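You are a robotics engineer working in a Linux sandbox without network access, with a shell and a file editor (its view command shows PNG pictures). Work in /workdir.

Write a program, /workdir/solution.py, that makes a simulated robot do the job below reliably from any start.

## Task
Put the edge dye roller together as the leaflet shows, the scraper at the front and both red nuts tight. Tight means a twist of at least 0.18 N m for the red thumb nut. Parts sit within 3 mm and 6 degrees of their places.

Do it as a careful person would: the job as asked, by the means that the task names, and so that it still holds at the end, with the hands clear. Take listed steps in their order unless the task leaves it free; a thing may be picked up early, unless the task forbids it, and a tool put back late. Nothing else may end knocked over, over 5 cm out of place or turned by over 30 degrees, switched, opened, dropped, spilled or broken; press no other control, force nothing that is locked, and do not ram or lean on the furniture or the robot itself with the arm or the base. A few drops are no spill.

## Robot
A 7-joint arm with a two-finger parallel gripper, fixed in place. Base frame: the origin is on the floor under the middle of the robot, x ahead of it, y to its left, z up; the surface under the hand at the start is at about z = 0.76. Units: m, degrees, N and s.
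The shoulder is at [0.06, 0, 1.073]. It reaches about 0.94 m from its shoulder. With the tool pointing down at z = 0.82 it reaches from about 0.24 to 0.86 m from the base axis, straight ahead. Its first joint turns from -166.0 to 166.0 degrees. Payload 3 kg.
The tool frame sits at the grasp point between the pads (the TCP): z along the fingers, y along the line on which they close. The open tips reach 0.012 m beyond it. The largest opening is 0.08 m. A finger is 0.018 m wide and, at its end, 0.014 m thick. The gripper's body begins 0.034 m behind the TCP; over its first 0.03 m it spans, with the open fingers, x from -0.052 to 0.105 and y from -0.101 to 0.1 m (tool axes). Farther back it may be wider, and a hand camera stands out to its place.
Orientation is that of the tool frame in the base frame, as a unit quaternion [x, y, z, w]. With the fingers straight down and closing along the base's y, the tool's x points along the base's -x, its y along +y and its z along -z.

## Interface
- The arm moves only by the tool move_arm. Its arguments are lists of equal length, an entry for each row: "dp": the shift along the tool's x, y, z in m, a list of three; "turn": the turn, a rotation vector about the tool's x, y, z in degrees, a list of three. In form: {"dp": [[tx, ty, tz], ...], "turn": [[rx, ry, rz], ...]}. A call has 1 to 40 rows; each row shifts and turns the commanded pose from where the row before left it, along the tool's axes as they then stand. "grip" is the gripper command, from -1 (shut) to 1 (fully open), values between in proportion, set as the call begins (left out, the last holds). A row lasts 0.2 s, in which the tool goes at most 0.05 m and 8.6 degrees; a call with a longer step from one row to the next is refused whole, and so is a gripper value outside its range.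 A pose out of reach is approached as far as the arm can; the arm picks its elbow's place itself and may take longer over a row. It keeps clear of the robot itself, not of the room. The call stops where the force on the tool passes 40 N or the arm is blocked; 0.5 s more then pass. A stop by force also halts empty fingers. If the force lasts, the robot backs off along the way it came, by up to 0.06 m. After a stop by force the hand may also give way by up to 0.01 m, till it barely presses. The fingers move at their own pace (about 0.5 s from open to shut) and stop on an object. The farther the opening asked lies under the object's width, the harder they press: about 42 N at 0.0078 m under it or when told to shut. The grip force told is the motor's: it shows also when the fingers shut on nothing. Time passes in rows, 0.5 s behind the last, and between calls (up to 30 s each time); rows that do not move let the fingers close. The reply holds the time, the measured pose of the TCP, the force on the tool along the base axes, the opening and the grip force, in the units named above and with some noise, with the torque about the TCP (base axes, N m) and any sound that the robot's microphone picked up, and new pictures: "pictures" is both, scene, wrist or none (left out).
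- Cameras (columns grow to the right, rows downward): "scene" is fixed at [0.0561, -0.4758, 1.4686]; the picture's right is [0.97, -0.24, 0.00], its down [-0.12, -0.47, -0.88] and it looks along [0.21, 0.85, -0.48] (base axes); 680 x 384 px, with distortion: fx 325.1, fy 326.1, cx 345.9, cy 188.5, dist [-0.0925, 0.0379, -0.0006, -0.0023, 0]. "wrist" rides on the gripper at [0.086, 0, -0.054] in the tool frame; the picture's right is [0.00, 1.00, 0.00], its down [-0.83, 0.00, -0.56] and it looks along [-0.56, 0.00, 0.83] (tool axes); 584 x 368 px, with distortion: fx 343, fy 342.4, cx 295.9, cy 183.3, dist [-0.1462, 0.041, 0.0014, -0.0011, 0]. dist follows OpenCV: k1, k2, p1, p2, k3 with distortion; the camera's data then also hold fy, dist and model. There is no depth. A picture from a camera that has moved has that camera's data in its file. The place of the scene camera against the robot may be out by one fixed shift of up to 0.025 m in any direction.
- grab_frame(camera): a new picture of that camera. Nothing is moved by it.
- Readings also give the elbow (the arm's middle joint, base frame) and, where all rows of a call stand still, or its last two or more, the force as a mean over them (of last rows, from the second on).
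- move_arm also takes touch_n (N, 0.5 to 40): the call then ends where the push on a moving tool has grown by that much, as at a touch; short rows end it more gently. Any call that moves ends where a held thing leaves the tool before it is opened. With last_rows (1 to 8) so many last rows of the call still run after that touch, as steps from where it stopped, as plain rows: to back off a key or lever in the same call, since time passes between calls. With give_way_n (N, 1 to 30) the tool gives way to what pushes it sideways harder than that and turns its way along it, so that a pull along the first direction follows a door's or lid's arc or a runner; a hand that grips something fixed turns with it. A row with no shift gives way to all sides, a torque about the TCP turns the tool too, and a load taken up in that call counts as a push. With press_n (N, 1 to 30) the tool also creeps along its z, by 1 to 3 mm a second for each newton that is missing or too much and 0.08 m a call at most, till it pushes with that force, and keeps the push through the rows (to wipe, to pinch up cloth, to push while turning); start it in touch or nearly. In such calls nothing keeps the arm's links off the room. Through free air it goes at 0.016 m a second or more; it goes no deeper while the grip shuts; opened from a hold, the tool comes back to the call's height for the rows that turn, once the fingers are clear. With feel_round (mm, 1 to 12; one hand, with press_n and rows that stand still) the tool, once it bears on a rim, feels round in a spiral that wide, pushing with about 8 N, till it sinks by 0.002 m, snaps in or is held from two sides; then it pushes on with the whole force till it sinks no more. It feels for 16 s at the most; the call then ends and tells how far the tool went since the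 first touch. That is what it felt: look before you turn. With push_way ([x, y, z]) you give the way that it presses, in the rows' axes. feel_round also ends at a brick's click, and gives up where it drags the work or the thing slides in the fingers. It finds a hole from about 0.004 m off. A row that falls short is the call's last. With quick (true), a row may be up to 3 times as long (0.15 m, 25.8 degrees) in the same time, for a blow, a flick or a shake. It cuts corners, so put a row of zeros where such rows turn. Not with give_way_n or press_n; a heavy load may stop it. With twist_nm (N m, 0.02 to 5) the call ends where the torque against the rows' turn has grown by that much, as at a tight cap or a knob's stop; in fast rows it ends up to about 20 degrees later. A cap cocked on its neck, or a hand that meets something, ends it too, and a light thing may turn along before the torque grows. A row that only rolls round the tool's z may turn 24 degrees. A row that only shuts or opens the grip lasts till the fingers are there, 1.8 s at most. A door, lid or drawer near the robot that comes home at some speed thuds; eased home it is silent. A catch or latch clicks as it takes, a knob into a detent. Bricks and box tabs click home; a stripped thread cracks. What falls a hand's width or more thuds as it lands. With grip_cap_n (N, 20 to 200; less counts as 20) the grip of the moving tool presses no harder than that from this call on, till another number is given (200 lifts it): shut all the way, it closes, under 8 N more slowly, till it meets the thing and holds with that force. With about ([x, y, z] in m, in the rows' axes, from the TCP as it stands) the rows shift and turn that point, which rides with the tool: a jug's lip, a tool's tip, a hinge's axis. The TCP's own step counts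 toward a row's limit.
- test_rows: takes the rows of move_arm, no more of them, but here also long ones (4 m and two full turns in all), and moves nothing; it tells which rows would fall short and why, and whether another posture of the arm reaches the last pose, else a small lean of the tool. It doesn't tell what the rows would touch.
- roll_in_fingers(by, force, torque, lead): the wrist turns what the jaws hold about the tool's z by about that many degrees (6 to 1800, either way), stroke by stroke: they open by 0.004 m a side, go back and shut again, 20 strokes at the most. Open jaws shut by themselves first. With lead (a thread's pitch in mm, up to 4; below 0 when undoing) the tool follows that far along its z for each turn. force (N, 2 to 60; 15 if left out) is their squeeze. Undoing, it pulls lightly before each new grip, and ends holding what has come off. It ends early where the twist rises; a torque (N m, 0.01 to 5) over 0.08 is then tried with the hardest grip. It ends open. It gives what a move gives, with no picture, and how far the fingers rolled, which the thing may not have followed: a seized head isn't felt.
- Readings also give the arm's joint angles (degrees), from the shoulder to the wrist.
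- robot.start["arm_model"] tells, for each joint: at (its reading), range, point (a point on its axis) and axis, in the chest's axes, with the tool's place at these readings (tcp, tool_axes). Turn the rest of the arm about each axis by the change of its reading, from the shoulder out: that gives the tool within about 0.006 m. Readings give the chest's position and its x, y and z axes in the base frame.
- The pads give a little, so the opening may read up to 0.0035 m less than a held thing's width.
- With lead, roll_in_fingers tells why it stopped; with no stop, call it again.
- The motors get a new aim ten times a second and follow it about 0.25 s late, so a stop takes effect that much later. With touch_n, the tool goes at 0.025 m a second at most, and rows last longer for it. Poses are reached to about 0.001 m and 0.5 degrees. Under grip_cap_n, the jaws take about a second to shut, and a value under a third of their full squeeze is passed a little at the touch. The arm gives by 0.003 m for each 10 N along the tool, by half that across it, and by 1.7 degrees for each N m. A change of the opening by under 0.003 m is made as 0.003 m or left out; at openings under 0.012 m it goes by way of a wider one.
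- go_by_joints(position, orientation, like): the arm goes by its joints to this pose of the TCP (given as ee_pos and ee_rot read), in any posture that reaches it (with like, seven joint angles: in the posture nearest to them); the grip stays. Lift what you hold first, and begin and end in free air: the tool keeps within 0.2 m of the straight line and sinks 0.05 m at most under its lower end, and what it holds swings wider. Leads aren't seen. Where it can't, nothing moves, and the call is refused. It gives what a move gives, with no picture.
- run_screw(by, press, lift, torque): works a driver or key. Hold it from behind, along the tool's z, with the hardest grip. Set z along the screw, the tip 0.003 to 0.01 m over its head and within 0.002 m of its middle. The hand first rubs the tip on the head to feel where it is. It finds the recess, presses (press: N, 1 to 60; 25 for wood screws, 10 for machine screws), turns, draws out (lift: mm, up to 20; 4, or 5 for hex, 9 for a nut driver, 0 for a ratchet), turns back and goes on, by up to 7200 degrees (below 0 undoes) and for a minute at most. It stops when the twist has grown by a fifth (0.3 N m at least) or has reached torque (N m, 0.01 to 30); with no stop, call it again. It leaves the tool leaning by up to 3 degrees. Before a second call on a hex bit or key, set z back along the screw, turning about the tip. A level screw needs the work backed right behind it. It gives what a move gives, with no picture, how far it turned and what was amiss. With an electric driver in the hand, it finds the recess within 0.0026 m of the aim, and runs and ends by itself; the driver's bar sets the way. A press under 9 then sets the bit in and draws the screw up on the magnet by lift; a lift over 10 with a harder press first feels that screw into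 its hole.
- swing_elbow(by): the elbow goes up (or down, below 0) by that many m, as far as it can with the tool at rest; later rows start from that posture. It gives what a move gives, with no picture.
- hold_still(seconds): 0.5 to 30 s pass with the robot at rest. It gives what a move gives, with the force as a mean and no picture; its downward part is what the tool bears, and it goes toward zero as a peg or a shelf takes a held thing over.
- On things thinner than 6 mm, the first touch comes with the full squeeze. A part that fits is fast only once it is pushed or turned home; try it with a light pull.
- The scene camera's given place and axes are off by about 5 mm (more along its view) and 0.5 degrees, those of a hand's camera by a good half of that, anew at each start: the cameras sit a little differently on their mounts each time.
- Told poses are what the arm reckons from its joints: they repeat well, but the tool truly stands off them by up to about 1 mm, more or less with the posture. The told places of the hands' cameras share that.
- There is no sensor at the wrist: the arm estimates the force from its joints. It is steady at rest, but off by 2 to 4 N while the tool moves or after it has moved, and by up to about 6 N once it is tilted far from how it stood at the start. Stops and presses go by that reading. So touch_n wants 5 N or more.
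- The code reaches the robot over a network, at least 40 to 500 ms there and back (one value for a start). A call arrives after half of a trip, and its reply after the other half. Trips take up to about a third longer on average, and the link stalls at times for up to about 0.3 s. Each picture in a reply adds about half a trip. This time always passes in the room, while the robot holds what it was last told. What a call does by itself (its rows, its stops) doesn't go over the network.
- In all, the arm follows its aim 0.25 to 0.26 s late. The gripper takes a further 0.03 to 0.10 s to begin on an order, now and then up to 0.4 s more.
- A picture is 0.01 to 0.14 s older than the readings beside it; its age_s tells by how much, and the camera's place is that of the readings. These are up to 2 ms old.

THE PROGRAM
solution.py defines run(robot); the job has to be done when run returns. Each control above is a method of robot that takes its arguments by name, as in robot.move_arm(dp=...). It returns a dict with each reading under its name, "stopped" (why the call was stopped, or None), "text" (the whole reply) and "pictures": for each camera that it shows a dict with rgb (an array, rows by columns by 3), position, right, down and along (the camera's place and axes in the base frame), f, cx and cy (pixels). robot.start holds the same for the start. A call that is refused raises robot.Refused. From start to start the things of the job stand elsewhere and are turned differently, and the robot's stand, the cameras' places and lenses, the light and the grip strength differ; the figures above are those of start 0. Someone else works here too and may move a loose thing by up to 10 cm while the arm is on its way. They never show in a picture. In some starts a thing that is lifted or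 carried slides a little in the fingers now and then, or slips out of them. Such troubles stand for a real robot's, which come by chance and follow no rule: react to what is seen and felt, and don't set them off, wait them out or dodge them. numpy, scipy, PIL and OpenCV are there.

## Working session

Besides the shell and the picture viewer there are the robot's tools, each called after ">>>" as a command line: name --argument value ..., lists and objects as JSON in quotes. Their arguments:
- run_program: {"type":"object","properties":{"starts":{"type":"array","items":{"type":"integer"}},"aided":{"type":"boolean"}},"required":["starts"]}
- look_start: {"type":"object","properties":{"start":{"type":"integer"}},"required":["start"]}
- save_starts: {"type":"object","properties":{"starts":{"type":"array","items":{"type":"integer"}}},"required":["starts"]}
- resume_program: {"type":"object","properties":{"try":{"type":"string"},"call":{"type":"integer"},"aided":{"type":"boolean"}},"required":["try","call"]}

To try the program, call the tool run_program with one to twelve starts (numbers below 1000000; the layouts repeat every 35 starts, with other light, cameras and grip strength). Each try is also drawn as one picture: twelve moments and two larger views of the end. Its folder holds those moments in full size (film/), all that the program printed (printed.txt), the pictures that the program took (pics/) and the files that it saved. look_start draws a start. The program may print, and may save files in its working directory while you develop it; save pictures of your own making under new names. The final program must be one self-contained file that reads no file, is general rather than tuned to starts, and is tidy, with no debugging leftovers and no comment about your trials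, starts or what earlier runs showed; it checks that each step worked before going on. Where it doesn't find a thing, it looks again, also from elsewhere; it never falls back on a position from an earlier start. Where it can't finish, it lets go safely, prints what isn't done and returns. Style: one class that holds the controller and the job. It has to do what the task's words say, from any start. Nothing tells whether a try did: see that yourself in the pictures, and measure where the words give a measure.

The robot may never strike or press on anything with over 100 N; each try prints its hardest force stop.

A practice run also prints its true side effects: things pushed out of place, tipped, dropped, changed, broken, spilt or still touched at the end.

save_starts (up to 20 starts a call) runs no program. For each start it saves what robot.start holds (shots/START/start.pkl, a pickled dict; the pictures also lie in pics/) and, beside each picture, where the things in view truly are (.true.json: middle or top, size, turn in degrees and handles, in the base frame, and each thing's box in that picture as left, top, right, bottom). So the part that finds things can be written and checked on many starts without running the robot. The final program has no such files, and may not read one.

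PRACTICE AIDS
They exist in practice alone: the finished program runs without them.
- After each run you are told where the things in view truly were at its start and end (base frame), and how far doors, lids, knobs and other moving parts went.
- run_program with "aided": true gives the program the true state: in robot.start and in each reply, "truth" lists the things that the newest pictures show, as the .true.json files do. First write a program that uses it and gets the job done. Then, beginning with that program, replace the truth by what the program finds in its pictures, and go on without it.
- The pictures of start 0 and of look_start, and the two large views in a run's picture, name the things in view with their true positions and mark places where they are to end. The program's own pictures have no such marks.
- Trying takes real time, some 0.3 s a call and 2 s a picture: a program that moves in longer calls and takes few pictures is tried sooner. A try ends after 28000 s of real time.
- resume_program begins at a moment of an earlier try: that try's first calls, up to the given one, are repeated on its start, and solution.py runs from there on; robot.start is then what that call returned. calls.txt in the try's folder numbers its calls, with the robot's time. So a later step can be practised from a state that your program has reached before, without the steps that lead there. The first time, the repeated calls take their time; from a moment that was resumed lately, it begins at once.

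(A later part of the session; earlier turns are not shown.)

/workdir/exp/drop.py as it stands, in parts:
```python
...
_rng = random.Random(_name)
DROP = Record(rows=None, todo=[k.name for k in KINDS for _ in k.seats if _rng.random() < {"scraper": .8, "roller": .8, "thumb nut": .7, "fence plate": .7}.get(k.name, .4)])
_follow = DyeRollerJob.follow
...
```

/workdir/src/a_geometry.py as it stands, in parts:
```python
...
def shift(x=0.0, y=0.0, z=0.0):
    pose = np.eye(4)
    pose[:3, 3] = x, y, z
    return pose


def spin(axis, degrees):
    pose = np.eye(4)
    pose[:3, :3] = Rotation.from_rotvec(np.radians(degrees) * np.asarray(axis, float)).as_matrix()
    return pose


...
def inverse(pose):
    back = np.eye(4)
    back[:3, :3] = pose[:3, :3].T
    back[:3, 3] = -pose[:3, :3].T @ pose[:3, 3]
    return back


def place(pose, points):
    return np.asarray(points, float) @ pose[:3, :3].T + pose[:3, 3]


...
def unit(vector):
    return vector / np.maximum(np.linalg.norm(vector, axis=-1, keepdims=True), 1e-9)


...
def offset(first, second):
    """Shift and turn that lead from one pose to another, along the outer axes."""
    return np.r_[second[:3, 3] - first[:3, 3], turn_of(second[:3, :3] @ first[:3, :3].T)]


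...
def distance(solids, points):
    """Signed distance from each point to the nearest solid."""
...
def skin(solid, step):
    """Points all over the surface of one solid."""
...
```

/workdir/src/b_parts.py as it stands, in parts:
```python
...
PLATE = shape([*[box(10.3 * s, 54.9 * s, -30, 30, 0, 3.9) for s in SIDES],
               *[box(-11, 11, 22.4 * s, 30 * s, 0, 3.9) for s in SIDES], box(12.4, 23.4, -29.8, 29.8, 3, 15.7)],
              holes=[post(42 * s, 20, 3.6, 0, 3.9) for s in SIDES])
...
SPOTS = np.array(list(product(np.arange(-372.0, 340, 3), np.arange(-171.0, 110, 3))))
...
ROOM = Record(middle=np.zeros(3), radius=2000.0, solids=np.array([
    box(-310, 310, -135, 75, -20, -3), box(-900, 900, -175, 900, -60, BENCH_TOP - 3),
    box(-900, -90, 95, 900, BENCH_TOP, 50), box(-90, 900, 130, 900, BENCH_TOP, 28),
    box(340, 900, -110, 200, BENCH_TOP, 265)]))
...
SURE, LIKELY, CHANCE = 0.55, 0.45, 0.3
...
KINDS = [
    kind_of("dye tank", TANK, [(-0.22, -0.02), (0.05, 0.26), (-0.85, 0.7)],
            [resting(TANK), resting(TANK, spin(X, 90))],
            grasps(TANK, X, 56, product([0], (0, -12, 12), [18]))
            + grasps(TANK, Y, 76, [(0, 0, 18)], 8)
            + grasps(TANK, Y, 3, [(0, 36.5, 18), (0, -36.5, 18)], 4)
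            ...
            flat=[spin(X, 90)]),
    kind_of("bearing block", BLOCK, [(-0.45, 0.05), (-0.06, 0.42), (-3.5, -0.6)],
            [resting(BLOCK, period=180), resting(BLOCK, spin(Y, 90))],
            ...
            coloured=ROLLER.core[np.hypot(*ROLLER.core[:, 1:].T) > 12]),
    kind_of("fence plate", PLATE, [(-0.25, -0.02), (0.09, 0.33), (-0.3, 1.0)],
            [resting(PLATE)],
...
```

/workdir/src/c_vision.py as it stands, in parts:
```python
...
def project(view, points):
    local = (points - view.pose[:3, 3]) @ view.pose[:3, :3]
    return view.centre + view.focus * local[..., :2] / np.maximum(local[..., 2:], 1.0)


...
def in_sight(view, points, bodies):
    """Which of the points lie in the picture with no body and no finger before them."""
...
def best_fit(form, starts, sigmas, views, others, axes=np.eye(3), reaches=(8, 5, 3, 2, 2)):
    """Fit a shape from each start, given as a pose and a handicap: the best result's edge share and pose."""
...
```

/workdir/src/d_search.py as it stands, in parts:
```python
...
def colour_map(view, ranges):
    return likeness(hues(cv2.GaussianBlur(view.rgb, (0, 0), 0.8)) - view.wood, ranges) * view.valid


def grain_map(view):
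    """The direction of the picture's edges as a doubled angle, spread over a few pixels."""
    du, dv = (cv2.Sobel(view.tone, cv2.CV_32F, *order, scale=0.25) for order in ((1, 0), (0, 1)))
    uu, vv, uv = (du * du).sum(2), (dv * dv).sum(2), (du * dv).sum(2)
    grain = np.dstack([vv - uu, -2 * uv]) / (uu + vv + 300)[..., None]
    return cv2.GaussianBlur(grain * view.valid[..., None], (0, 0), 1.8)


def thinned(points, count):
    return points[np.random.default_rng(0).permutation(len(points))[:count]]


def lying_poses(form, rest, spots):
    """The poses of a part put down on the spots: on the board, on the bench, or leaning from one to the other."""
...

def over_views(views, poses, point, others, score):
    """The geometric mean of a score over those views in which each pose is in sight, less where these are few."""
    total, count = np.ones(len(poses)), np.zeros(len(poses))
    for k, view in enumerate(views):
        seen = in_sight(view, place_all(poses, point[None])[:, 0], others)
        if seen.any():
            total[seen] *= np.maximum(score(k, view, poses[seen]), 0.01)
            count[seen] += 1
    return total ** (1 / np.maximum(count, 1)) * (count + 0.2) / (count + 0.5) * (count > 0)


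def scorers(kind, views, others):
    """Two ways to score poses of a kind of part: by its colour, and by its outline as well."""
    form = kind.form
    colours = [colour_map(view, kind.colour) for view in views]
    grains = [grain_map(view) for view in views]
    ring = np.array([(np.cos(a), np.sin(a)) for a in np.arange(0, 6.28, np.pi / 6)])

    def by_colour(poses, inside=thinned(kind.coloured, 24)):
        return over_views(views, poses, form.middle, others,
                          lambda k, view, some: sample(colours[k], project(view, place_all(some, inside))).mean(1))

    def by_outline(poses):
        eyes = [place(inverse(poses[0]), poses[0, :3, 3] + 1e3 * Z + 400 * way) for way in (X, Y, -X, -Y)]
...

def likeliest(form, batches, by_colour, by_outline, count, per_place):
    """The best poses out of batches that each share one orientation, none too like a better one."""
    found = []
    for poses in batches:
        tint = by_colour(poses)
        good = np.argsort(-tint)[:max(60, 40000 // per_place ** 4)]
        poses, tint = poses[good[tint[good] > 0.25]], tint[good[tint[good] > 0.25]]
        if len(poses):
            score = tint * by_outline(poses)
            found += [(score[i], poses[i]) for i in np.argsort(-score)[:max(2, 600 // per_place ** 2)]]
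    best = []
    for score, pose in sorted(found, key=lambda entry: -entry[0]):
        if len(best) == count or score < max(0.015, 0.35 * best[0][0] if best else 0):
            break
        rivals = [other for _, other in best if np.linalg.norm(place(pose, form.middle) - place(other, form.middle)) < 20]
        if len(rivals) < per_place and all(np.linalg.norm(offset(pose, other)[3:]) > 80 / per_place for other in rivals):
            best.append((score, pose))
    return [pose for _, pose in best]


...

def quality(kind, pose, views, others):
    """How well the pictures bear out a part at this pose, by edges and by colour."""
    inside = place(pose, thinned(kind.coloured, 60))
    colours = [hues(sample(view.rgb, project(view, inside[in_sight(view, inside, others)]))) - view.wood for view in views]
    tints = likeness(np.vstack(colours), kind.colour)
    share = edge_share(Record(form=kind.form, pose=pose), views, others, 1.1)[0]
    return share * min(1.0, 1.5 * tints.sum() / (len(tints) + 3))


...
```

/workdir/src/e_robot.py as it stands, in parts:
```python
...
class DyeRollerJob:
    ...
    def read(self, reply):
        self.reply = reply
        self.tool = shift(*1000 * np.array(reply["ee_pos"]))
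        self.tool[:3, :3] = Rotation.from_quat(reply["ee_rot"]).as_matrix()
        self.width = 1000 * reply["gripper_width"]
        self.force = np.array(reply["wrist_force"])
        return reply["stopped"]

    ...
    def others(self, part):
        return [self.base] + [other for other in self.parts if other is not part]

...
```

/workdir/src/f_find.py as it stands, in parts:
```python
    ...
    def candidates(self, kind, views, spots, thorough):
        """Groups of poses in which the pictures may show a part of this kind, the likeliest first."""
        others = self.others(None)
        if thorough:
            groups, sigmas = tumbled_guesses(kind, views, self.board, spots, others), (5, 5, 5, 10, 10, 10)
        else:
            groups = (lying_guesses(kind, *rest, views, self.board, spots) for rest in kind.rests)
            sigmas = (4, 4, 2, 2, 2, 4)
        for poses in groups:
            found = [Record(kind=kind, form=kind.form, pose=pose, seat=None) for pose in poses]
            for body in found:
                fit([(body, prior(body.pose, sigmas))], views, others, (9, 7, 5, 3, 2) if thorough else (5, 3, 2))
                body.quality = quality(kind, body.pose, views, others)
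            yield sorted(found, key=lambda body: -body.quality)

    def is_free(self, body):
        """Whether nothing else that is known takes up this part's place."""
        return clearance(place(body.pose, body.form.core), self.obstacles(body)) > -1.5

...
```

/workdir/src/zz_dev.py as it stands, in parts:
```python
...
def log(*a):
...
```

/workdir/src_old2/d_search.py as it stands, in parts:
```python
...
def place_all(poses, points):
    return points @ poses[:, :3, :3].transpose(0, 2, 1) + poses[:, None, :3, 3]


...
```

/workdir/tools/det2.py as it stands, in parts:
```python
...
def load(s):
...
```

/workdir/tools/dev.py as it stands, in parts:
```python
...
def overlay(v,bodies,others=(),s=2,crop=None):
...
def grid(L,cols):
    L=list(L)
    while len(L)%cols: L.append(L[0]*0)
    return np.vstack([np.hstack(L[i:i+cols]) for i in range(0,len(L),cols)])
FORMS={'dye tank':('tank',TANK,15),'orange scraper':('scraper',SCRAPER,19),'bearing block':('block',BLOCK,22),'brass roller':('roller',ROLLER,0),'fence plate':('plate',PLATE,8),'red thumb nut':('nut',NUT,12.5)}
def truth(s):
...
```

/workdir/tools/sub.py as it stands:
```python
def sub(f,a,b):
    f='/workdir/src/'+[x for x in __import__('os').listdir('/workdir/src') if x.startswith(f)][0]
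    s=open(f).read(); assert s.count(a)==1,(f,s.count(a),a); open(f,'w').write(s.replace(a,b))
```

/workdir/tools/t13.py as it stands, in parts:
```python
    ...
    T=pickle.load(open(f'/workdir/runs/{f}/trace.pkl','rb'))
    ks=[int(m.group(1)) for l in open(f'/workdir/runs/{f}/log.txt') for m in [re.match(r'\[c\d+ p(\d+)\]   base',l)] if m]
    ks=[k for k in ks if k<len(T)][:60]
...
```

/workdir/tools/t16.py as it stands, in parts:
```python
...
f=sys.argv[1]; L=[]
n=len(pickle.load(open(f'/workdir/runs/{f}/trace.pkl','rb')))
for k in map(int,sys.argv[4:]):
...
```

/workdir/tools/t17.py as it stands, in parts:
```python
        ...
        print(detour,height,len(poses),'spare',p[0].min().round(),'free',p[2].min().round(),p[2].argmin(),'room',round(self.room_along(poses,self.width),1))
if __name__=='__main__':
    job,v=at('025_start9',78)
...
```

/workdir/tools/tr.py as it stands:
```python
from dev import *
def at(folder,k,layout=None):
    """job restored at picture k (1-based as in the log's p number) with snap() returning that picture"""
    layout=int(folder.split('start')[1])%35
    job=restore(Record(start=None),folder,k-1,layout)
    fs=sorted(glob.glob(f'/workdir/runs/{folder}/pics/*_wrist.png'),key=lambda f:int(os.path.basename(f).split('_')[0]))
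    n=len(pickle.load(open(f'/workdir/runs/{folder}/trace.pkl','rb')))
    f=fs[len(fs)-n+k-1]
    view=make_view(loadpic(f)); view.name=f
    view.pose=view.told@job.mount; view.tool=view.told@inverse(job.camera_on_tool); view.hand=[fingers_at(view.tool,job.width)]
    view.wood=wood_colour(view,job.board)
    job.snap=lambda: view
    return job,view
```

View /workdir/view/a.png

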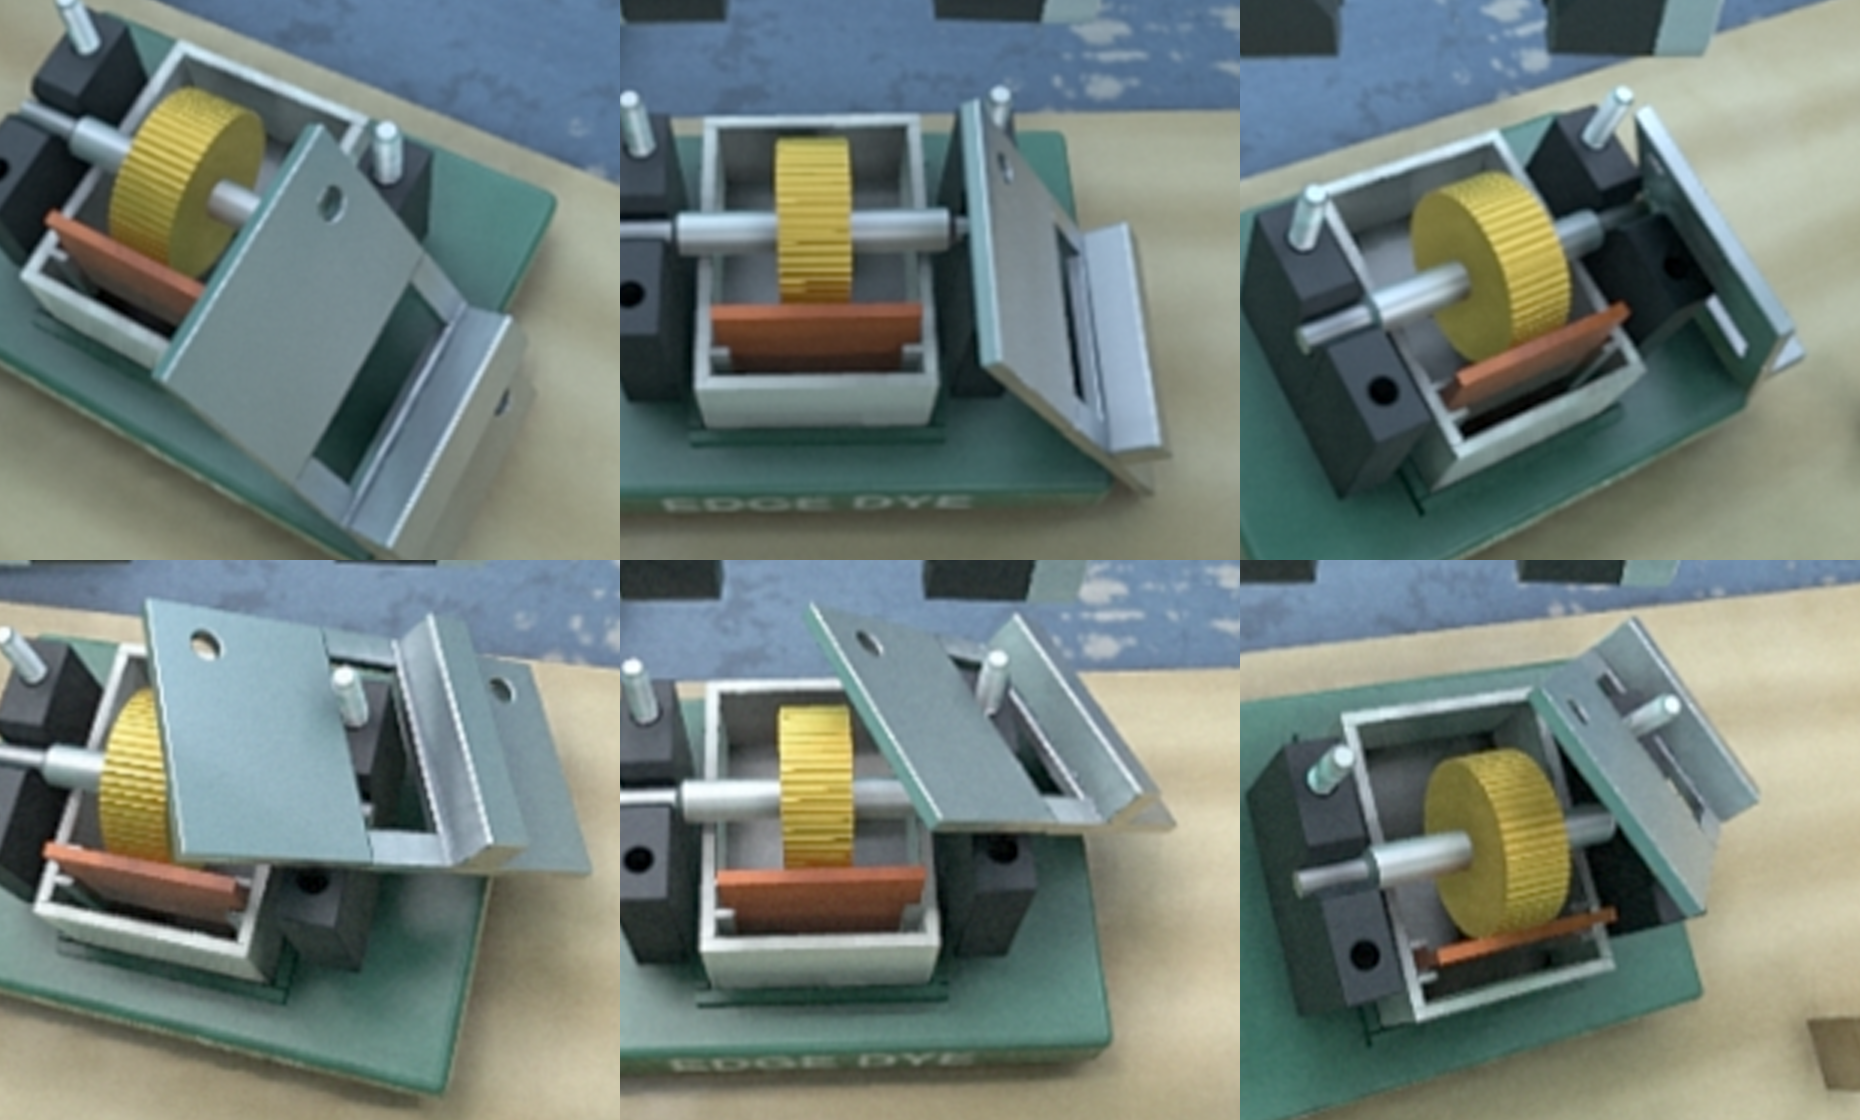

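```bash
cd /workdir/tools; export OMP_NUM_THREADS=1 OPENBLAS_NUM_THREADS=1; cat > episodes.py <<'E'
from tr import *
import re
NAMES={'dye tank':'dye tank','scraper':'orange scraper','bearing block':'bearing block','roller':'brass roller','fence plate':'fence plate','thumb nut':'red thumb nut'}
def episodes(first=21):
    out=[]
    for d in sorted(glob.glob('/workdir/runs/0*_start*')):
        f=os.path.basename(d)
        if int(f[:3])<first or not os.path.exists(d+'/log.txt') or not os.path.exists(d+'/trace.pkl'): continue
        lines=open(d+'/log.txt').read().splitlines()
        for i,l in enumerate(lines):
            m=re.match(r'\[c\d+ p(\d+)\] MISHAP the (.*) slipped',l)
            if m:
                for l2 in lines[i+1:i+6]:
                    if 'plan' in l2 or 'PARK' in l2: break
                    m2=re.match(r'\[c\d+ p(\d+)\] inspect',l2)
                    if m2:
                        k=int(m2.group(1))
                        nxt=lines[lines.index(l2)+1]
                        if float(l2.split(m.group(2))[1].split()[0])<LIKELY: out.append((f,k+3,m.group(2)))
                        break
    return out
def true_spots(f,k,name,job):
    T=pickle.load(open(f'/workdir/runs/{f}/trace.pkl','rb'))
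    known=[place(p.pose,p.form.middle) for p in job.parts if p.kind.name==name]
    for kk in (k-1,k-2,k-3):
        tr=T[kk]['truth'] or []
        tr=tr['things'] if isinstance(tr,dict) else tr
        c=[(1000*np.array(t['centre']),t.get('tilt',0)) for t in tr if t['name']==NAMES[name]]
        c=[x for x in c if all(np.linalg.norm(x[0]-q)>10 for q in known)]
        if c: return c[0]
    return None
if __name__=='__main__':
    for f,k,name in episodes():
        try:
            job,v=at(f,k); t=true_spots(f,k,name,job)
            print(f,k,name,t and (place(inverse(job.board),t[0]).round(),t[1]))
        except Exception as e: print(f,k,name,'ERR',repr(e)[:80])
E
python episodes.py
```

```text
023_start3 24 dye tank (array([-0., -2., 34.]), 0)
023_start3 56 bearing block (array([-48., -18.,  41.]), 0)
023_start8 106 thumb nut (array([157.,  26.,  11.]), 64)
024_start22 20 dye tank (array([-162.,   44.,   13.]), 0)
024_start22 46 bearing block (array([-100.,  -80.,   15.]), 90)
024_start26 18 dye tank (array([-153.,  -68.,   14.]), 0)
024_start26 72 fence plate (array([ 62., -77.,  18.]), 23)
024_start3 82 roller (array([169., -85.,  24.]), 0)
024_start30 35 bearing block (array([-128.,    7.,    5.]), 90)
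024_start30 77 bearing block (array([-148.,  -95.,   20.]), 0)
025_start0 26 scraper (array([-165.,  -68.,   18.]), 0)
025_start0 64 roller (array([145., -70.,  21.]), 35)
025_start0 81 fence plate (array([ 0., -0., 71.]), 0)
025_start11 28 scraper (array([-259.,  -90.,   18.]), 0)
025_start11 66 roller (array([ 160., -101.,   21.]), 7)
025_start15 18 dye tank (array([  0., -79.,  24.]), 23)
025_start15 41 scraper (array([-135.,  -36.,   22.]), 90)
025_start18 26 scraper (array([ -1., -24.,  53.]), 42)
025_start18 44 bearing block (array([-114.,  -42.,   20.]), 0)
025_start18 73 roller (array([ 141., -101.,   25.]), 0)
025_start18 84 roller (array([ 138., -115.,   25.]), 1)
025_start18 93 roller (array([ 133., -133.,   26.]), 2)
025_start18 104 roller (array([ 126., -150.,   26.]), 4)
025_start18 115 roller (array([ 118., -176.,   27.]), 5)
025_start18 126 roller (array([ 114., -194.,   27.]), 5)
025_start20 18 dye tank (array([-215.,  -10.,   14.]), 0)
025_start20 36 scraper (array([  2., -25.,  42.]), 0)
025_start20 68 bearing block (array([-41.,  -7.,  68.]), 87)
025_start20 128 roller (array([171., -86.,  24.]), 0)
025_start20 153 thumb nut (array([234., -73.,  11.]), 0)
025_start20 170 thumb nut (array([187., -30.,  11.]), 64)
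025_start23 27 dye tank (array([-169.,  -90.,   14.]), 0)
025_start23 44 scraper (array([  5., -21.,  54.]), 46)
025_start23 83 roller (array([ 1., -1., 55.]), 0)
025_start23 94 fence plate (array([54., 16., 62.]), 41)
025_start6 26 scraper (array([ -0., -24.,  43.]), 0)
025_start6 37 bearing block (array([-162.,  -19.,   22.]), 0)
025_start6 46 bearing block (array([-41.,   0.,  42.]), 0)
025_start6 79 roller (array([-0., -0., 56.]), 0)
025_start6 90 fence plate (array([ 66., -21.,  51.]), 59)
025_start9 18 dye tank (array([-112.,   53.,   27.]), 31)
025_start9 37 scraper (array([-85.,   6.,  15.]), 103)
025_start9 69 bearing block (array([ 23., -34.,  72.]), 0)
```

```bash
cd /workdir/tools; export OMP_NUM_THREADS=1 OPENBLAS_NUM_THREADS=1; cat > seek.py <<'E'
from episodes import *
import time,dev
dev.log=lambda *a:None
def load(f,k,name):
    job=at(f,k)[0]; views=[at(f,kk)[1] for kk in (k-2,k-1,k)]
    kind=[q for q in KINDS if q.name==name][0]
    v=views[1]; ax=v.pose[:3,2]; hit=v.pose[:3,3]+ax*(job.board[2,3]-v.pose[2,3])/ax[2]
    last=place(inverse(job.board),hit)
    near=SPOTS[np.linalg.norm(SPOTS-last[:2],axis=1)<160]
    return job,views,kind,near,true_spots(f,k,name,job)
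def test(f,k,name,thorough=True,show=None):
    job,views,kind,near,t=load(f,k,name); t0=time.time(); res=[]
    for g,group in enumerate(job.candidates(kind,views,near,thorough)):
        res+=[(b.quality,np.linalg.norm(place(b.pose,kind.form.middle)-t[0]),g,b) for b in group if job.is_free(b)]
        if any(r[0]>SURE for r in res): break
    res.sort(key=lambda r:-r[0])
    ok=res and res[0][1]<5
    wrong=[r for r in res if r[1]>5]
    print('OK  ' if ok else 'FAIL',f,k,name,t[1],[(round(float(r[0]),2),round(float(r[1])),r[2]) for r in res[:2]],'wrong %.2f'%(wrong[0][0] if wrong else 0),'%.0fs'%(time.time()-t0),flush=True)
    if show is not None: show+=[overlay(v,[r[3] for r in res[:1]],job.others(None),s=2,crop=(t[0],(400,400))) for v in views]
    return res
if __name__=='__main__':
    E=[e for e in episodes() if not (e[0]=='025_start18' and e[1]>70)]
    a,n=int(sys.argv[1]),int(sys.argv[2])
    for e in E[a::n]:
        if len(sys.argv)<4 or sys.argv[3] in e[2]: test(*e)
E
(python seek.py 0 2 > /tmp/s0.txt &  python seek.py 1 2 > /tmp/s1.txt; wait); sort -k4,5 /tmp/s0.txt /tmp/s1.txt
```

```text
FAIL 025_start6 46 bearing block 0 [(0.45, 169, 1), (0.44, 169, 1)] wrong 0.45 23s
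OK   023_start3 56 bearing block 0 [(0.57, 1, 0)] wrong 0.00 12s
OK   024_start22 46 bearing block 90 [(0.7, 2, 0), (0.65, 2, 0)] wrong 0.34 10s
OK   024_start30 35 bearing block 90 [(0.72, 2, 0), (0.72, 2, 0)] wrong 0.38 10s
OK   024_start30 77 bearing block 0 [(0.74, 2, 0), (0.69, 2, 0)] wrong 0.36 10s
OK   025_start18 44 bearing block 0 [(0.71, 2, 0), (0.71, 2, 0)] wrong 0.00 10s
OK   025_start20 68 bearing block 87 [(0.69, 2, 0), (0.66, 2, 0)] wrong 0.45 12s
OK   025_start6 37 bearing block 0 [(0.73, 1, 1), (0.73, 1, 1)] wrong 0.26 16s
OK   025_start9 69 bearing block 0 [(0.71, 1, 1), (0.69, 1, 1)] wrong 0.41 16s
OK   023_start3 24 dye tank 0 [(0.7, 3, 0), (0.7, 3, 0)] wrong 0.00 21s
OK   024_start22 20 dye tank 0 [(0.72, 4, 0), (0.72, 4, 0)] wrong 0.50 19s
OK   024_start26 18 dye tank 0 [(0.73, 3, 0), (0.72, 3, 0)] wrong 0.00 19s
OK   025_start15 18 dye tank 23 [(0.77, 4, 0), (0.77, 4, 0)] wrong 0.00 21s
OK   025_start20 18 dye tank 0 [(0.71, 3, 0), (0.71, 3, 0)] wrong 0.00 18s
OK   025_start23 27 dye tank 0 [(0.69, 3, 0), (0.69, 3, 0)] wrong 0.00 19s
OK   025_start9 18 dye tank 31 [(0.73, 4, 0), (0.73, 4, 0)] wrong 0.00 17s
FAIL 025_start0 81 fence plate 0 [(0.19, 155, 1), (0.16, 55, 2)] wrong 0.19 55s
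FAIL 025_start23 94 fence plate 41 [(0.54, 205, 2), (0.48, 197, 2)] wrong 0.54 37s
FAIL 025_start6 90 fence plate 59 [(0.42, 131, 1), (0.35, 132, 1)] wrong 0.42 37s
OK   024_start26 72 fence plate 23 [(0.73, 1, 0), (0.56, 1, 0)] wrong 0.00 20s
OK   024_start3 82 roller 0 [(0.54, 1, 0), (0.54, 1, 0)] wrong 0.00 4s
OK   025_start20 128 roller 0 [(0.61, 1, 0), (0.6, 1, 0)] wrong 0.00 4s
OK   025_start23 83 roller 0 [(0.64, 2, 0), (0.64, 2, 0)] wrong 0.28 5s
OK   025_start6 79 roller 0 [(0.63, 1, 0), (0.63, 1, 0)] wrong 0.34 4s
OK   025_start0 64 roller 35 [(0.57, 1, 0), (0.56, 1, 0)] wrong 0.00 4s
OK   025_start11 66 roller 7 [(0.52, 1, 0), (0.52, 1, 0)] wrong 0.00 4s
OK   025_start0 26 scraper 0 [(0.63, 2, 0), (0.62, 2, 0)] wrong 0.00 5s
OK   025_start11 28 scraper 0 [(0.61, 2, 0), (0.61, 2, 0)] wrong 0.43 5s
OK   025_start20 36 scraper 0 [(0.55, 3, 0), (0.45, 5, 0)] wrong 0.44 6s
OK   025_start6 26 scraper 0 [(0.49, 3, 0), (0.49, 3, 0)] wrong 0.46 9s
OK   025_start9 37 scraper 103 [(0.63, 2, 0), (0.62, 2, 0)] wrong 0.40 5s
OK   025_start18 26 scraper 42 [(0.66, 2, 0), (0.65, 2, 0)] wrong 0.46 7s
OK   025_start23 44 scraper 46 [(0.64, 3, 0), (0.64, 3, 0)] wrong 0.42 6s
OK   025_start15 41 scraper 90 [(0.65, 2, 0), (0.64, 2, 0)] wrong 0.49 5s
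OK   023_start8 106 thumb nut 64 [(0.68, 2, 1), (0.67, 2, 1)] wrong 0.43 7s
OK   025_start20 153 thumb nut 0 [(0.7, 2, 0), (0.69, 2, 0)] wrong 0.48 4s
OK   025_start20 170 thumb nut 64 [(0.68, 1, 0), (0.68, 1, 0)] wrong 0.45 4s
```

```bash
cd /workdir/tools; export OMP_NUM_THREADS=1 OPENBLAS_NUM_THREADS=1; cat > t19.py <<'E'
from seek import *
L=[]
WIDE=[(-0.42, -0.02), (0.04, 0.33), (-0.8, 1.0)]
for e in (('025_start6',90),('025_start23',94),('025_start0',81)):
    job,views,kind,near,t=load(*e,'fence plate')
    for v in views[:3]:
        c=project(v,t[0]); 
        def crop(im): return cv2.getRectSubPix(cv2.resize(im,None,fx=1.2,fy=1.2),(300,300),tuple(float(x) for x in 1.2*c))[::-1,::-1]
        L.append(crop(np.clip(v.rgb[:,:,::-1],0,255).astype(np.uint8)))
        L.append(crop(np.dstack([0*v.valid,255*colour_map(v,kind.colour),255*colour_map(v,WIDE)]).astype(np.uint8)))
cv2.imwrite('/workdir/view/a.png',grid(L,6))
E
python t19.py
```

```text
(no output)
```

View /workdir/view/a.png

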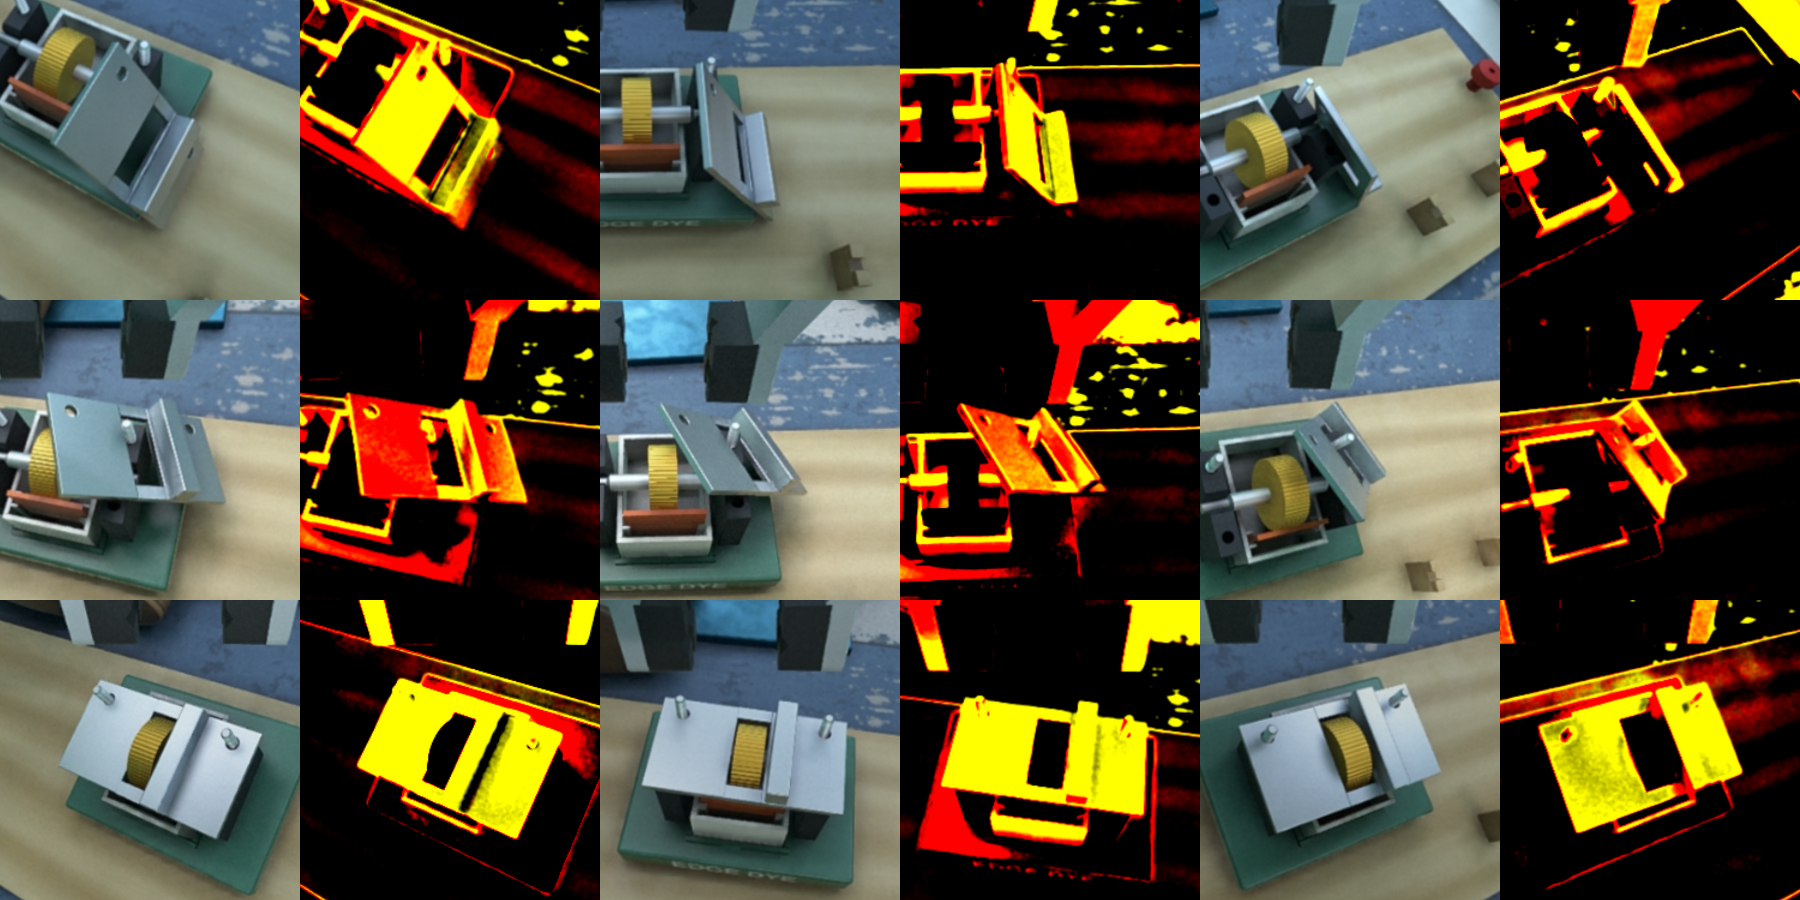

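```bash
cd /workdir/tools; export OMP_NUM_THREADS=1 OPENBLAS_NUM_THREADS=1; cat > t20.py <<'E'
from seek import *
WIDE=[(-0.42, -0.02), (0.06, 0.33), (-0.8, 1.0)]
KINDS[4].colour=WIDE
L=[];TP={}
for e,starts in ((('025_start6',90),[spin(Z,a)@spin(Y,59) for a in range(-30,31,10)]),(('025_start23',94),[spin(Z,a)@spin(Y,41)@spin(X,b) for a in range(-30,31,10) for b in (-10,0,10)]),(('025_start0',81),[np.eye(4)])):
    job,views,kind,near,t=load(*e,'fence plate'); others=job.others(None)
    S=[(shift(*t[0])@shift(*-job.board[:3,3])@job.board@R@shift(*-PLATE.middle),0) for R in starts]
    share,pose=best_fit(PLATE,S,(5,5,5,10,10,10),views,others,reaches=(9,7,5,3,2)); TP[e]=pose
    bc,bo=scorers(kind,views,others)
    print(e,share,quality(kind,pose,views,others),bc(pose[None]),bo(pose[None]),offset(job.board,pose))
    middle=PLATE.middle
    points = place(job.board, [(x, y, z) for x, y in near[::2] for z in range(-6, 100, 4)])
    poses = np.tile(shift(*-middle), (len(points), 1, 1)); poses[:, :3, 3] += points
    ball = middle + Rotation.random(24, 0).apply(np.resize(thinned(kind.coloured, 24), (24, 3)) - middle)
    tint = bc(poses, ball); m=place(pose,middle)
    print('  at true',tint[np.linalg.norm(points-m,axis=1).argmin()],place(inverse(job.board),m))
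    for _ in range(3):
        gap = np.linalg.norm(points - points[tint.argmax()], axis=1); print('  ',tint.max(),place(inverse(job.board),points[tint.argmax()]))
        tint = tint * (gap > 1.3 * kind.form.radius + 10)
    L+=[overlay(v,[Record(form=PLATE,pose=pose)],others,s=2,crop=(t[0],(400,400))) for v in views]
pickle.dump(TP,open('/workdir/view/tp.pkl','wb'))
cv2.imwrite('/workdir/view/a.png',grid(L,3))
E
python t20.py
```

```text
('025_start6', 90) 0.625904057175018 0.6493658590982996 [0.45] [0.28] [ 26.93 -56.85  46.78  41.56  41.25  -0.46]
  at true 0.26631729466248466 [ 65.92 -21.29  50.88]
   0.6598046779632568 [  27. -150.   82.]
   0.6280566222705313 [ 30. -12.  46.]
   0.4948843002319336 [108. 108.  98.]
('025_start23', 94) 0.591546996518784 0.6286226191728018 [0.86] [0.27] [ 43.56 -22.83  57.44  22.43  34.15  23.42]
  at true 0.5709286136652263 [51.5  17.05 63.41]
   0.7215388911515823 [63. 21. 38.]
   0.5046501159667969 [  45. -150.   54.]
   0.47268330339896103 [-18. -27.  30.]
('025_start0', 81) 0.6929244552443726 0.7239453515588622 [0.] [0.] [ 0.05 -0.36 63.92  0.12  0.05 -0.72]
  at true 0.0 [ 0.31 -0.23 71.77]
   0.7479899936814488 [30.  9. 58.]
   0.7375673770904542 [  48. -150.   54.]
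   0.4686648946621603 [-9. 63. -6.]
```

```bash
cd /workdir; rm -rf src_old3; cp -r src src_old3; cd tools; export OMP_NUM_THREADS=1 OPENBLAS_NUM_THREADS=1; cat sub.py; cat > /tmp/e.py <<'E'
from sub import sub
sub('b_','[(-0.25, -0.02), (0.09, 0.33), (-0.3, 1.0)]','[(-0.42, -0.02), (0.06, 0.33), (-0.8, 1.0)]')
s=open('/workdir/src/d_search.py').read()
s=s.replace('''def grain_map(view):''','''def grain_map(view, blur):''').replace("(0, 0), 1.8)","(0, 0), blur)")
s=s.replace('''def over_views(views, poses, point, others, score):''','''def over_views(views, poses, form, others, score):''')
s=s.replace('''    total, count = np.ones(len(poses)), np.zeros(len(poses))
    for k, view in enumerate(views):
        seen = in_sight(view, place_all(poses, point[None])[:, 0], others)
''','''    total, count, middles = np.ones(len(poses)), np.zeros(len(poses)), place_all(poses, form.middle[None])[:, 0]
    for k, view in enumerate(views):
        seen = in_sight(view, middles + form.radius / 2 * unit(view.pose[:3, 3] - middles), others)
''')
s=s.replace("over_views(views, poses, form.middle,","over_views(views, poses, form,")
s=s.replace("def scorers(kind, views, others):","def scorers(kind, views, others, blur=1.8):").replace("grain_map(view) for","grain_map(view, blur) for")
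a=s.index("def likeliest("); b=s.index("def quality(")
s=s[:a]+'''def likeliest(form, batches, by_colour, by_outline, count, per_place, per_batch):
    """The best poses out of batches that each share about one orientation, none too like a better one."""
    found = []
    for poses in batches:
        tint = by_colour(poses)
        good = np.argsort(-tint)[:20 * per_batch]
        poses, tint = poses[good[tint[good] > 0.25]], tint[good[tint[good] > 0.25]]
        if len(poses):
            score = tint * by_outline(poses)
            found += [(score[i], poses[i]) for i in np.argsort(-score)[:per_batch]]
    best = []
    for score, pose in sorted(found, key=lambda entry: -entry[0]):
        if len(best) == count or score < max(0.015, 0.35 * best[0][0] if best else 0):
            break
        rivals = [other for _, other in best if np.linalg.norm(place(pose, form.middle) - place(other, form.middle)) < 20]
        if len(rivals) < per_place and all(np.linalg.norm(offset(pose, other)[3:]) > 80 / per_place for other in rivals):
            best.append((score, pose))
    return [pose for _, pose in best]


def lying_guesses(kind, rest, period, views, board, spots):
    """The likeliest poses of a part that rests in one way somewhere on the spots."""
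    by_colour, by_outline = scorers(kind, views, [])
    spots = spots[by_colour(board @ lying_poses(kind.form, rest, spots)) > 0.08]
    batches = (board @ lying_poses(kind.form, spin(Z, yaw) @ rest, spots) for yaw in np.arange(0, period, 7.5))
    return likeliest(kind.form, batches, by_colour, by_outline, 6, 2, 130) if len(spots) else []


def posed(form, turns, middles):
    poses = np.tile(np.eye(4), (len(middles), 1, 1))
    poses[:, :3, :3] = turns
    poses[:, :3, 3] = middles - poses[:, :3, :3] @ form.middle
    return poses


def tumbled_guesses(kind, views, board, spots, others):
    """The likeliest poses of a part that may lie in any way, on anything: drawn where its colour shows, then refined."""
    form, dice = kind.form, np.random.default_rng(0)
    points = np.array([(x, y, z) for x, y in spots[::2] for z in range(-6, 100, 4)])
    points = place(board, points[distance(ROOM.solids, points) > 2])
    ball = form.middle + Rotation.random(24, 0).apply(np.resize(thinned(kind.coloured, 24), (24, 3)) - form.middle)
    odds = scorers(kind, views, others)[0](posed(form, np.eye(3), points), ball) ** 3 + 1e-9
    points = dice.choice(points, 20000, p=odds / odds.sum())
    turns = Rotation.random(max(300, 2400 // len(kind.twins)), 0).as_matrix()
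    batches = (posed(form, turn, dice.choice(points, 500)) for turn in turns)
    for blur, count in ((4, 100), (3, 50), (2.3, 24), (1.8, 14)):
        guesses = likeliest(form, batches, *scorers(kind, views, others, blur), count, count // 3, 4)
        jolts = np.vstack([np.zeros(6), dice.normal(0, blur, (600, 6))])
        batches = [posed(form, Rotation.from_rotvec(1.3 * jolts[:, 3:], degrees=True).as_matrix() @ pose[:3, :3],
                         place(pose, form.middle) + jolts[:, :3]) for pose in guesses]
    return guesses


'''+s[b:]
open('/workdir/src/d_search.py','w').write(s)
sub('f_','groups, sigmas = tumbled_guesses(kind, views, self.board, spots, others), (5, 5, 5, 10, 10, 10)','groups, sigmas = [tumbled_guesses(kind, views, self.board, spots, others)], (5, 5, 5, 10, 10, 10)')
E
PYTHONPATH=. python /tmp/e.py; (python seek.py 0 2 > /tmp/s0.txt &  python seek.py 1 2 > /tmp/s1.txt; wait); sort -k4,5 /tmp/s0.txt /tmp/s1.txt
```

```text
def sub(f,a,b):
    f='/workdir/src/'+[x for x in __import__('os').listdir('/workdir/src') if x.startswith(f)][0]
    s=open(f).read(); assert s.count(a)==1,(f,s.count(a),a); open(f,'w').write(s.replace(a,b))
FAIL 025_start6 46 bearing block 0 [(0.34, 18, 0), (0.25, 162, 0)] wrong 0.34 17s
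OK   023_start3 56 bearing block 0 [(0.57, 1, 0), (0.57, 1, 0)] wrong 0.33 18s
OK   024_start22 46 bearing block 90 [(0.7, 2, 0), (0.7, 2, 0)] wrong 0.00 16s
OK   024_start30 35 bearing block 90 [(0.72, 2, 0), (0.72, 2, 0)] wrong 0.38 17s
OK   024_start30 77 bearing block 0 [(0.74, 2, 0), (0.74, 2, 0)] wrong 0.00 17s
OK   025_start18 44 bearing block 0 [(0.76, 2, 0), (0.76, 2, 0)] wrong 0.27 16s
OK   025_start20 68 bearing block 87 [(0.69, 2, 0), (0.69, 2, 0)] wrong 0.00 16s
OK   025_start6 37 bearing block 0 [(0.73, 1, 0), (0.68, 1, 0)] wrong 0.25 15s
OK   025_start9 69 bearing block 0 [(0.71, 1, 0), (0.71, 1, 0)] wrong 0.41 16s
OK   023_start3 24 dye tank 0 [(0.7, 3, 0), (0.69, 3, 0)] wrong 0.00 31s
OK   024_start22 20 dye tank 0 [(0.72, 4, 0), (0.72, 4, 0)] wrong 0.00 29s
OK   024_start26 18 dye tank 0 [(0.72, 3, 0), (0.72, 3, 0)] wrong 0.43 29s
OK   025_start15 18 dye tank 23 [(0.77, 4, 0), (0.77, 4, 0)] wrong 0.00 30s
OK   025_start20 18 dye tank 0 [(0.71, 3, 0), (0.71, 3, 0)] wrong 0.41 27s
OK   025_start23 27 dye tank 0 [(0.69, 3, 0), (0.69, 3, 0)] wrong 0.39 28s
OK   025_start9 18 dye tank 31 [(0.73, 4, 0), (0.73, 4, 0)] wrong 0.47 26s
FAIL 025_start23 94 fence plate 41 [] wrong 0.00 33s
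FAIL 025_start6 90 fence plate 59 [(0.16, 176, 0)] wrong 0.16 29s
OK   024_start26 72 fence plate 23 [(0.73, 1, 0), (0.73, 1, 0)] wrong 0.00 33s
OK   025_start0 81 fence plate 0 [(0.72, 1, 0), (0.22, 56, 0)] wrong 0.22 33s
OK   024_start3 82 roller 0 [(0.54, 1, 0), (0.53, 1, 0)] wrong 0.00 5s
OK   025_start20 128 roller 0 [(0.61, 1, 0), (0.61, 1, 0)] wrong 0.00 5s
OK   025_start23 83 roller 0 [(0.64, 2, 0), (0.64, 2, 0)] wrong 0.00 8s
OK   025_start6 79 roller 0 [(0.63, 1, 0), (0.61, 1, 0)] wrong 0.00 8s
OK   025_start0 64 roller 35 [(0.56, 1, 0), (0.56, 1, 0)] wrong 0.00 6s
OK   025_start11 66 roller 7 [(0.52, 1, 0), (0.51, 1, 0)] wrong 0.00 5s
FAIL 025_start20 36 scraper 0 [(0.42, 5, 0), (0.37, 3, 0)] wrong 0.42 10s
OK   025_start0 26 scraper 0 [(0.62, 2, 0), (0.62, 2, 0)] wrong 0.00 7s
OK   025_start11 28 scraper 0 [(0.6, 2, 0), (0.6, 2, 0)] wrong 0.47 7s
OK   025_start6 26 scraper 0 [(0.62, 1, 0), (0.61, 1, 0)] wrong 0.38 10s
OK   025_start9 37 scraper 103 [(0.62, 2, 0), (0.62, 2, 0)] wrong 0.00 9s
OK   025_start18 26 scraper 42 [(0.66, 2, 0), (0.65, 2, 0)] wrong 0.00 10s
OK   025_start23 44 scraper 46 [(0.64, 3, 0), (0.64, 3, 0)] wrong 0.00 11s
OK   025_start15 41 scraper 90 [(0.65, 2, 0), (0.65, 2, 0)] wrong 0.00 8s
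OK   023_start8 106 thumb nut 64 [(0.68, 2, 0), (0.68, 2, 0)] wrong 0.00 7s
OK   025_start20 153 thumb nut 0 [(0.69, 2, 0), (0.69, 2, 0)] wrong 0.00 6s
OK   025_start20 170 thumb nut 64 [(0.68, 1, 0), (0.46, 10, 0)] wrong 0.46 5s
```

```bash
cd /workdir/tools; export OMP_NUM_THREADS=1 OPENBLAS_NUM_THREADS=1; cat > t21.py <<'E'
from seek import *
TP=pickle.load(open('/workdir/view/tp.pkl','rb'))
e=list(TP)[int(sys.argv[1])]; true=TP[e]
job,views,kind,near,t=load(*e,'fence plate'); others=job.others(None)
_l=dev.likeliest
def spy(form,batches,bc,bo,*a):
    batches=list(batches)
    err=lambda p:np.linalg.norm(place(p,PLATE.skin[::20])-place(true,PLATE.skin[::20]),axis=1).mean()
    best=[]
    for b in batches:
        if np.linalg.norm(offset(b[0],true)[3:])<20:
            d=np.linalg.norm(place_all(b,PLATE.skin[::20])-place(true,PLATE.skin[::20]),axis=2).mean(1); k=d.argmin(); best.append((round(d[k],1),round(float(bc(b[k:k+1])[0]),2),round(float(bo(b[k:k+1])[0]),3)))
    g=_l(form,batches,bc,bo,*a)
    print(e,'true',bc(true[None]),np.round(1000*bo(true[None])),'drawn',[tuple(map(float,x)) for x in sorted(best)[:3]])
    print('   ',len(g),[(int(err(p)),round(float(bc(p[None])[0]),2),int(1000*bo(p[None])[0])) for p in g[:4]],place(inverse(job.board)@g[0],PLATE.middle),'nearest',min((int(err(p)),i) for i,p in enumerate(g)))
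    return g
dev.likeliest=spy
dev.tumbled_guesses(kind,views,job.board,near,others)
E
python t21.py 0 > /tmp/s0.txt & python t21.py 1 > /tmp/s1.txt; wait; cat /tmp/s0.txt /tmp/s1.txt
```

```text
('025_start6', 90) true [0.45] [193.] drawn [(8.7, 0.44, 0.084), (10.1, 0.44, 0.099), (11.6, 0.24, 0.096)]
    100 [(121, 0.75, 206), (122, 0.82, 154), (130, 0.65, 162), (86, 0.69, 150)] [-39.  24.   2.] nearest (18, 43)
('025_start6', 90) true [0.45] [223.] drawn [(8.5, 0.37, 0.044), (9.2, 0.39, 0.039)]
    50 [(85, 0.75, 288), (121, 0.75, 229), (116, 0.84, 204), (86, 0.77, 196)] [ -6.1  -18.23   8.82] nearest (54, 7)
('025_start6', 90) true [0.45] [251.] drawn []
    24 [(83, 0.77, 303), (124, 0.84, 249), (63, 0.7, 292), (124, 0.85, 236)] [ -3.49 -17.43   8.98] nearest (54, 18)
('025_start6', 90) true [0.45] [278.] drawn []
    14 [(83, 0.77, 321), (186, 0.77, 305), (89, 0.85, 267), (124, 0.84, 267)] [ -3.49 -17.43   8.98] nearest (51, 13)
('025_start23', 94) true [0.86] [173.] drawn [(7.6, 0.76, 0.055)]
    100 [(100, 0.65, 242), (99, 0.67, 211), (119, 0.72, 189), (114, 0.82, 164)] [-21. -30.  10.] nearest (45, 65)
('025_start23', 94) true [0.86] [207.] drawn []
    50 [(118, 0.76, 285), (95, 0.69, 275), (100, 0.77, 246), (96, 0.73, 254)] [-29.37 -22.15   4.53] nearest (53, 19)
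('025_start23', 94) true [0.86] [240.] drawn []
    24 [(118, 0.76, 293), (96, 0.7, 316), (97, 0.74, 291), (100, 0.73, 290)] [-29.37 -22.15   4.53] nearest (54, 11)
('025_start23', 94) true [0.86] [269.] drawn []
    14 [(102, 0.77, 293), (119, 0.77, 291), (98, 0.74, 292), (98, 0.73, 291)] [-27.97 -24.81  15.23] nearest (51, 5)
```

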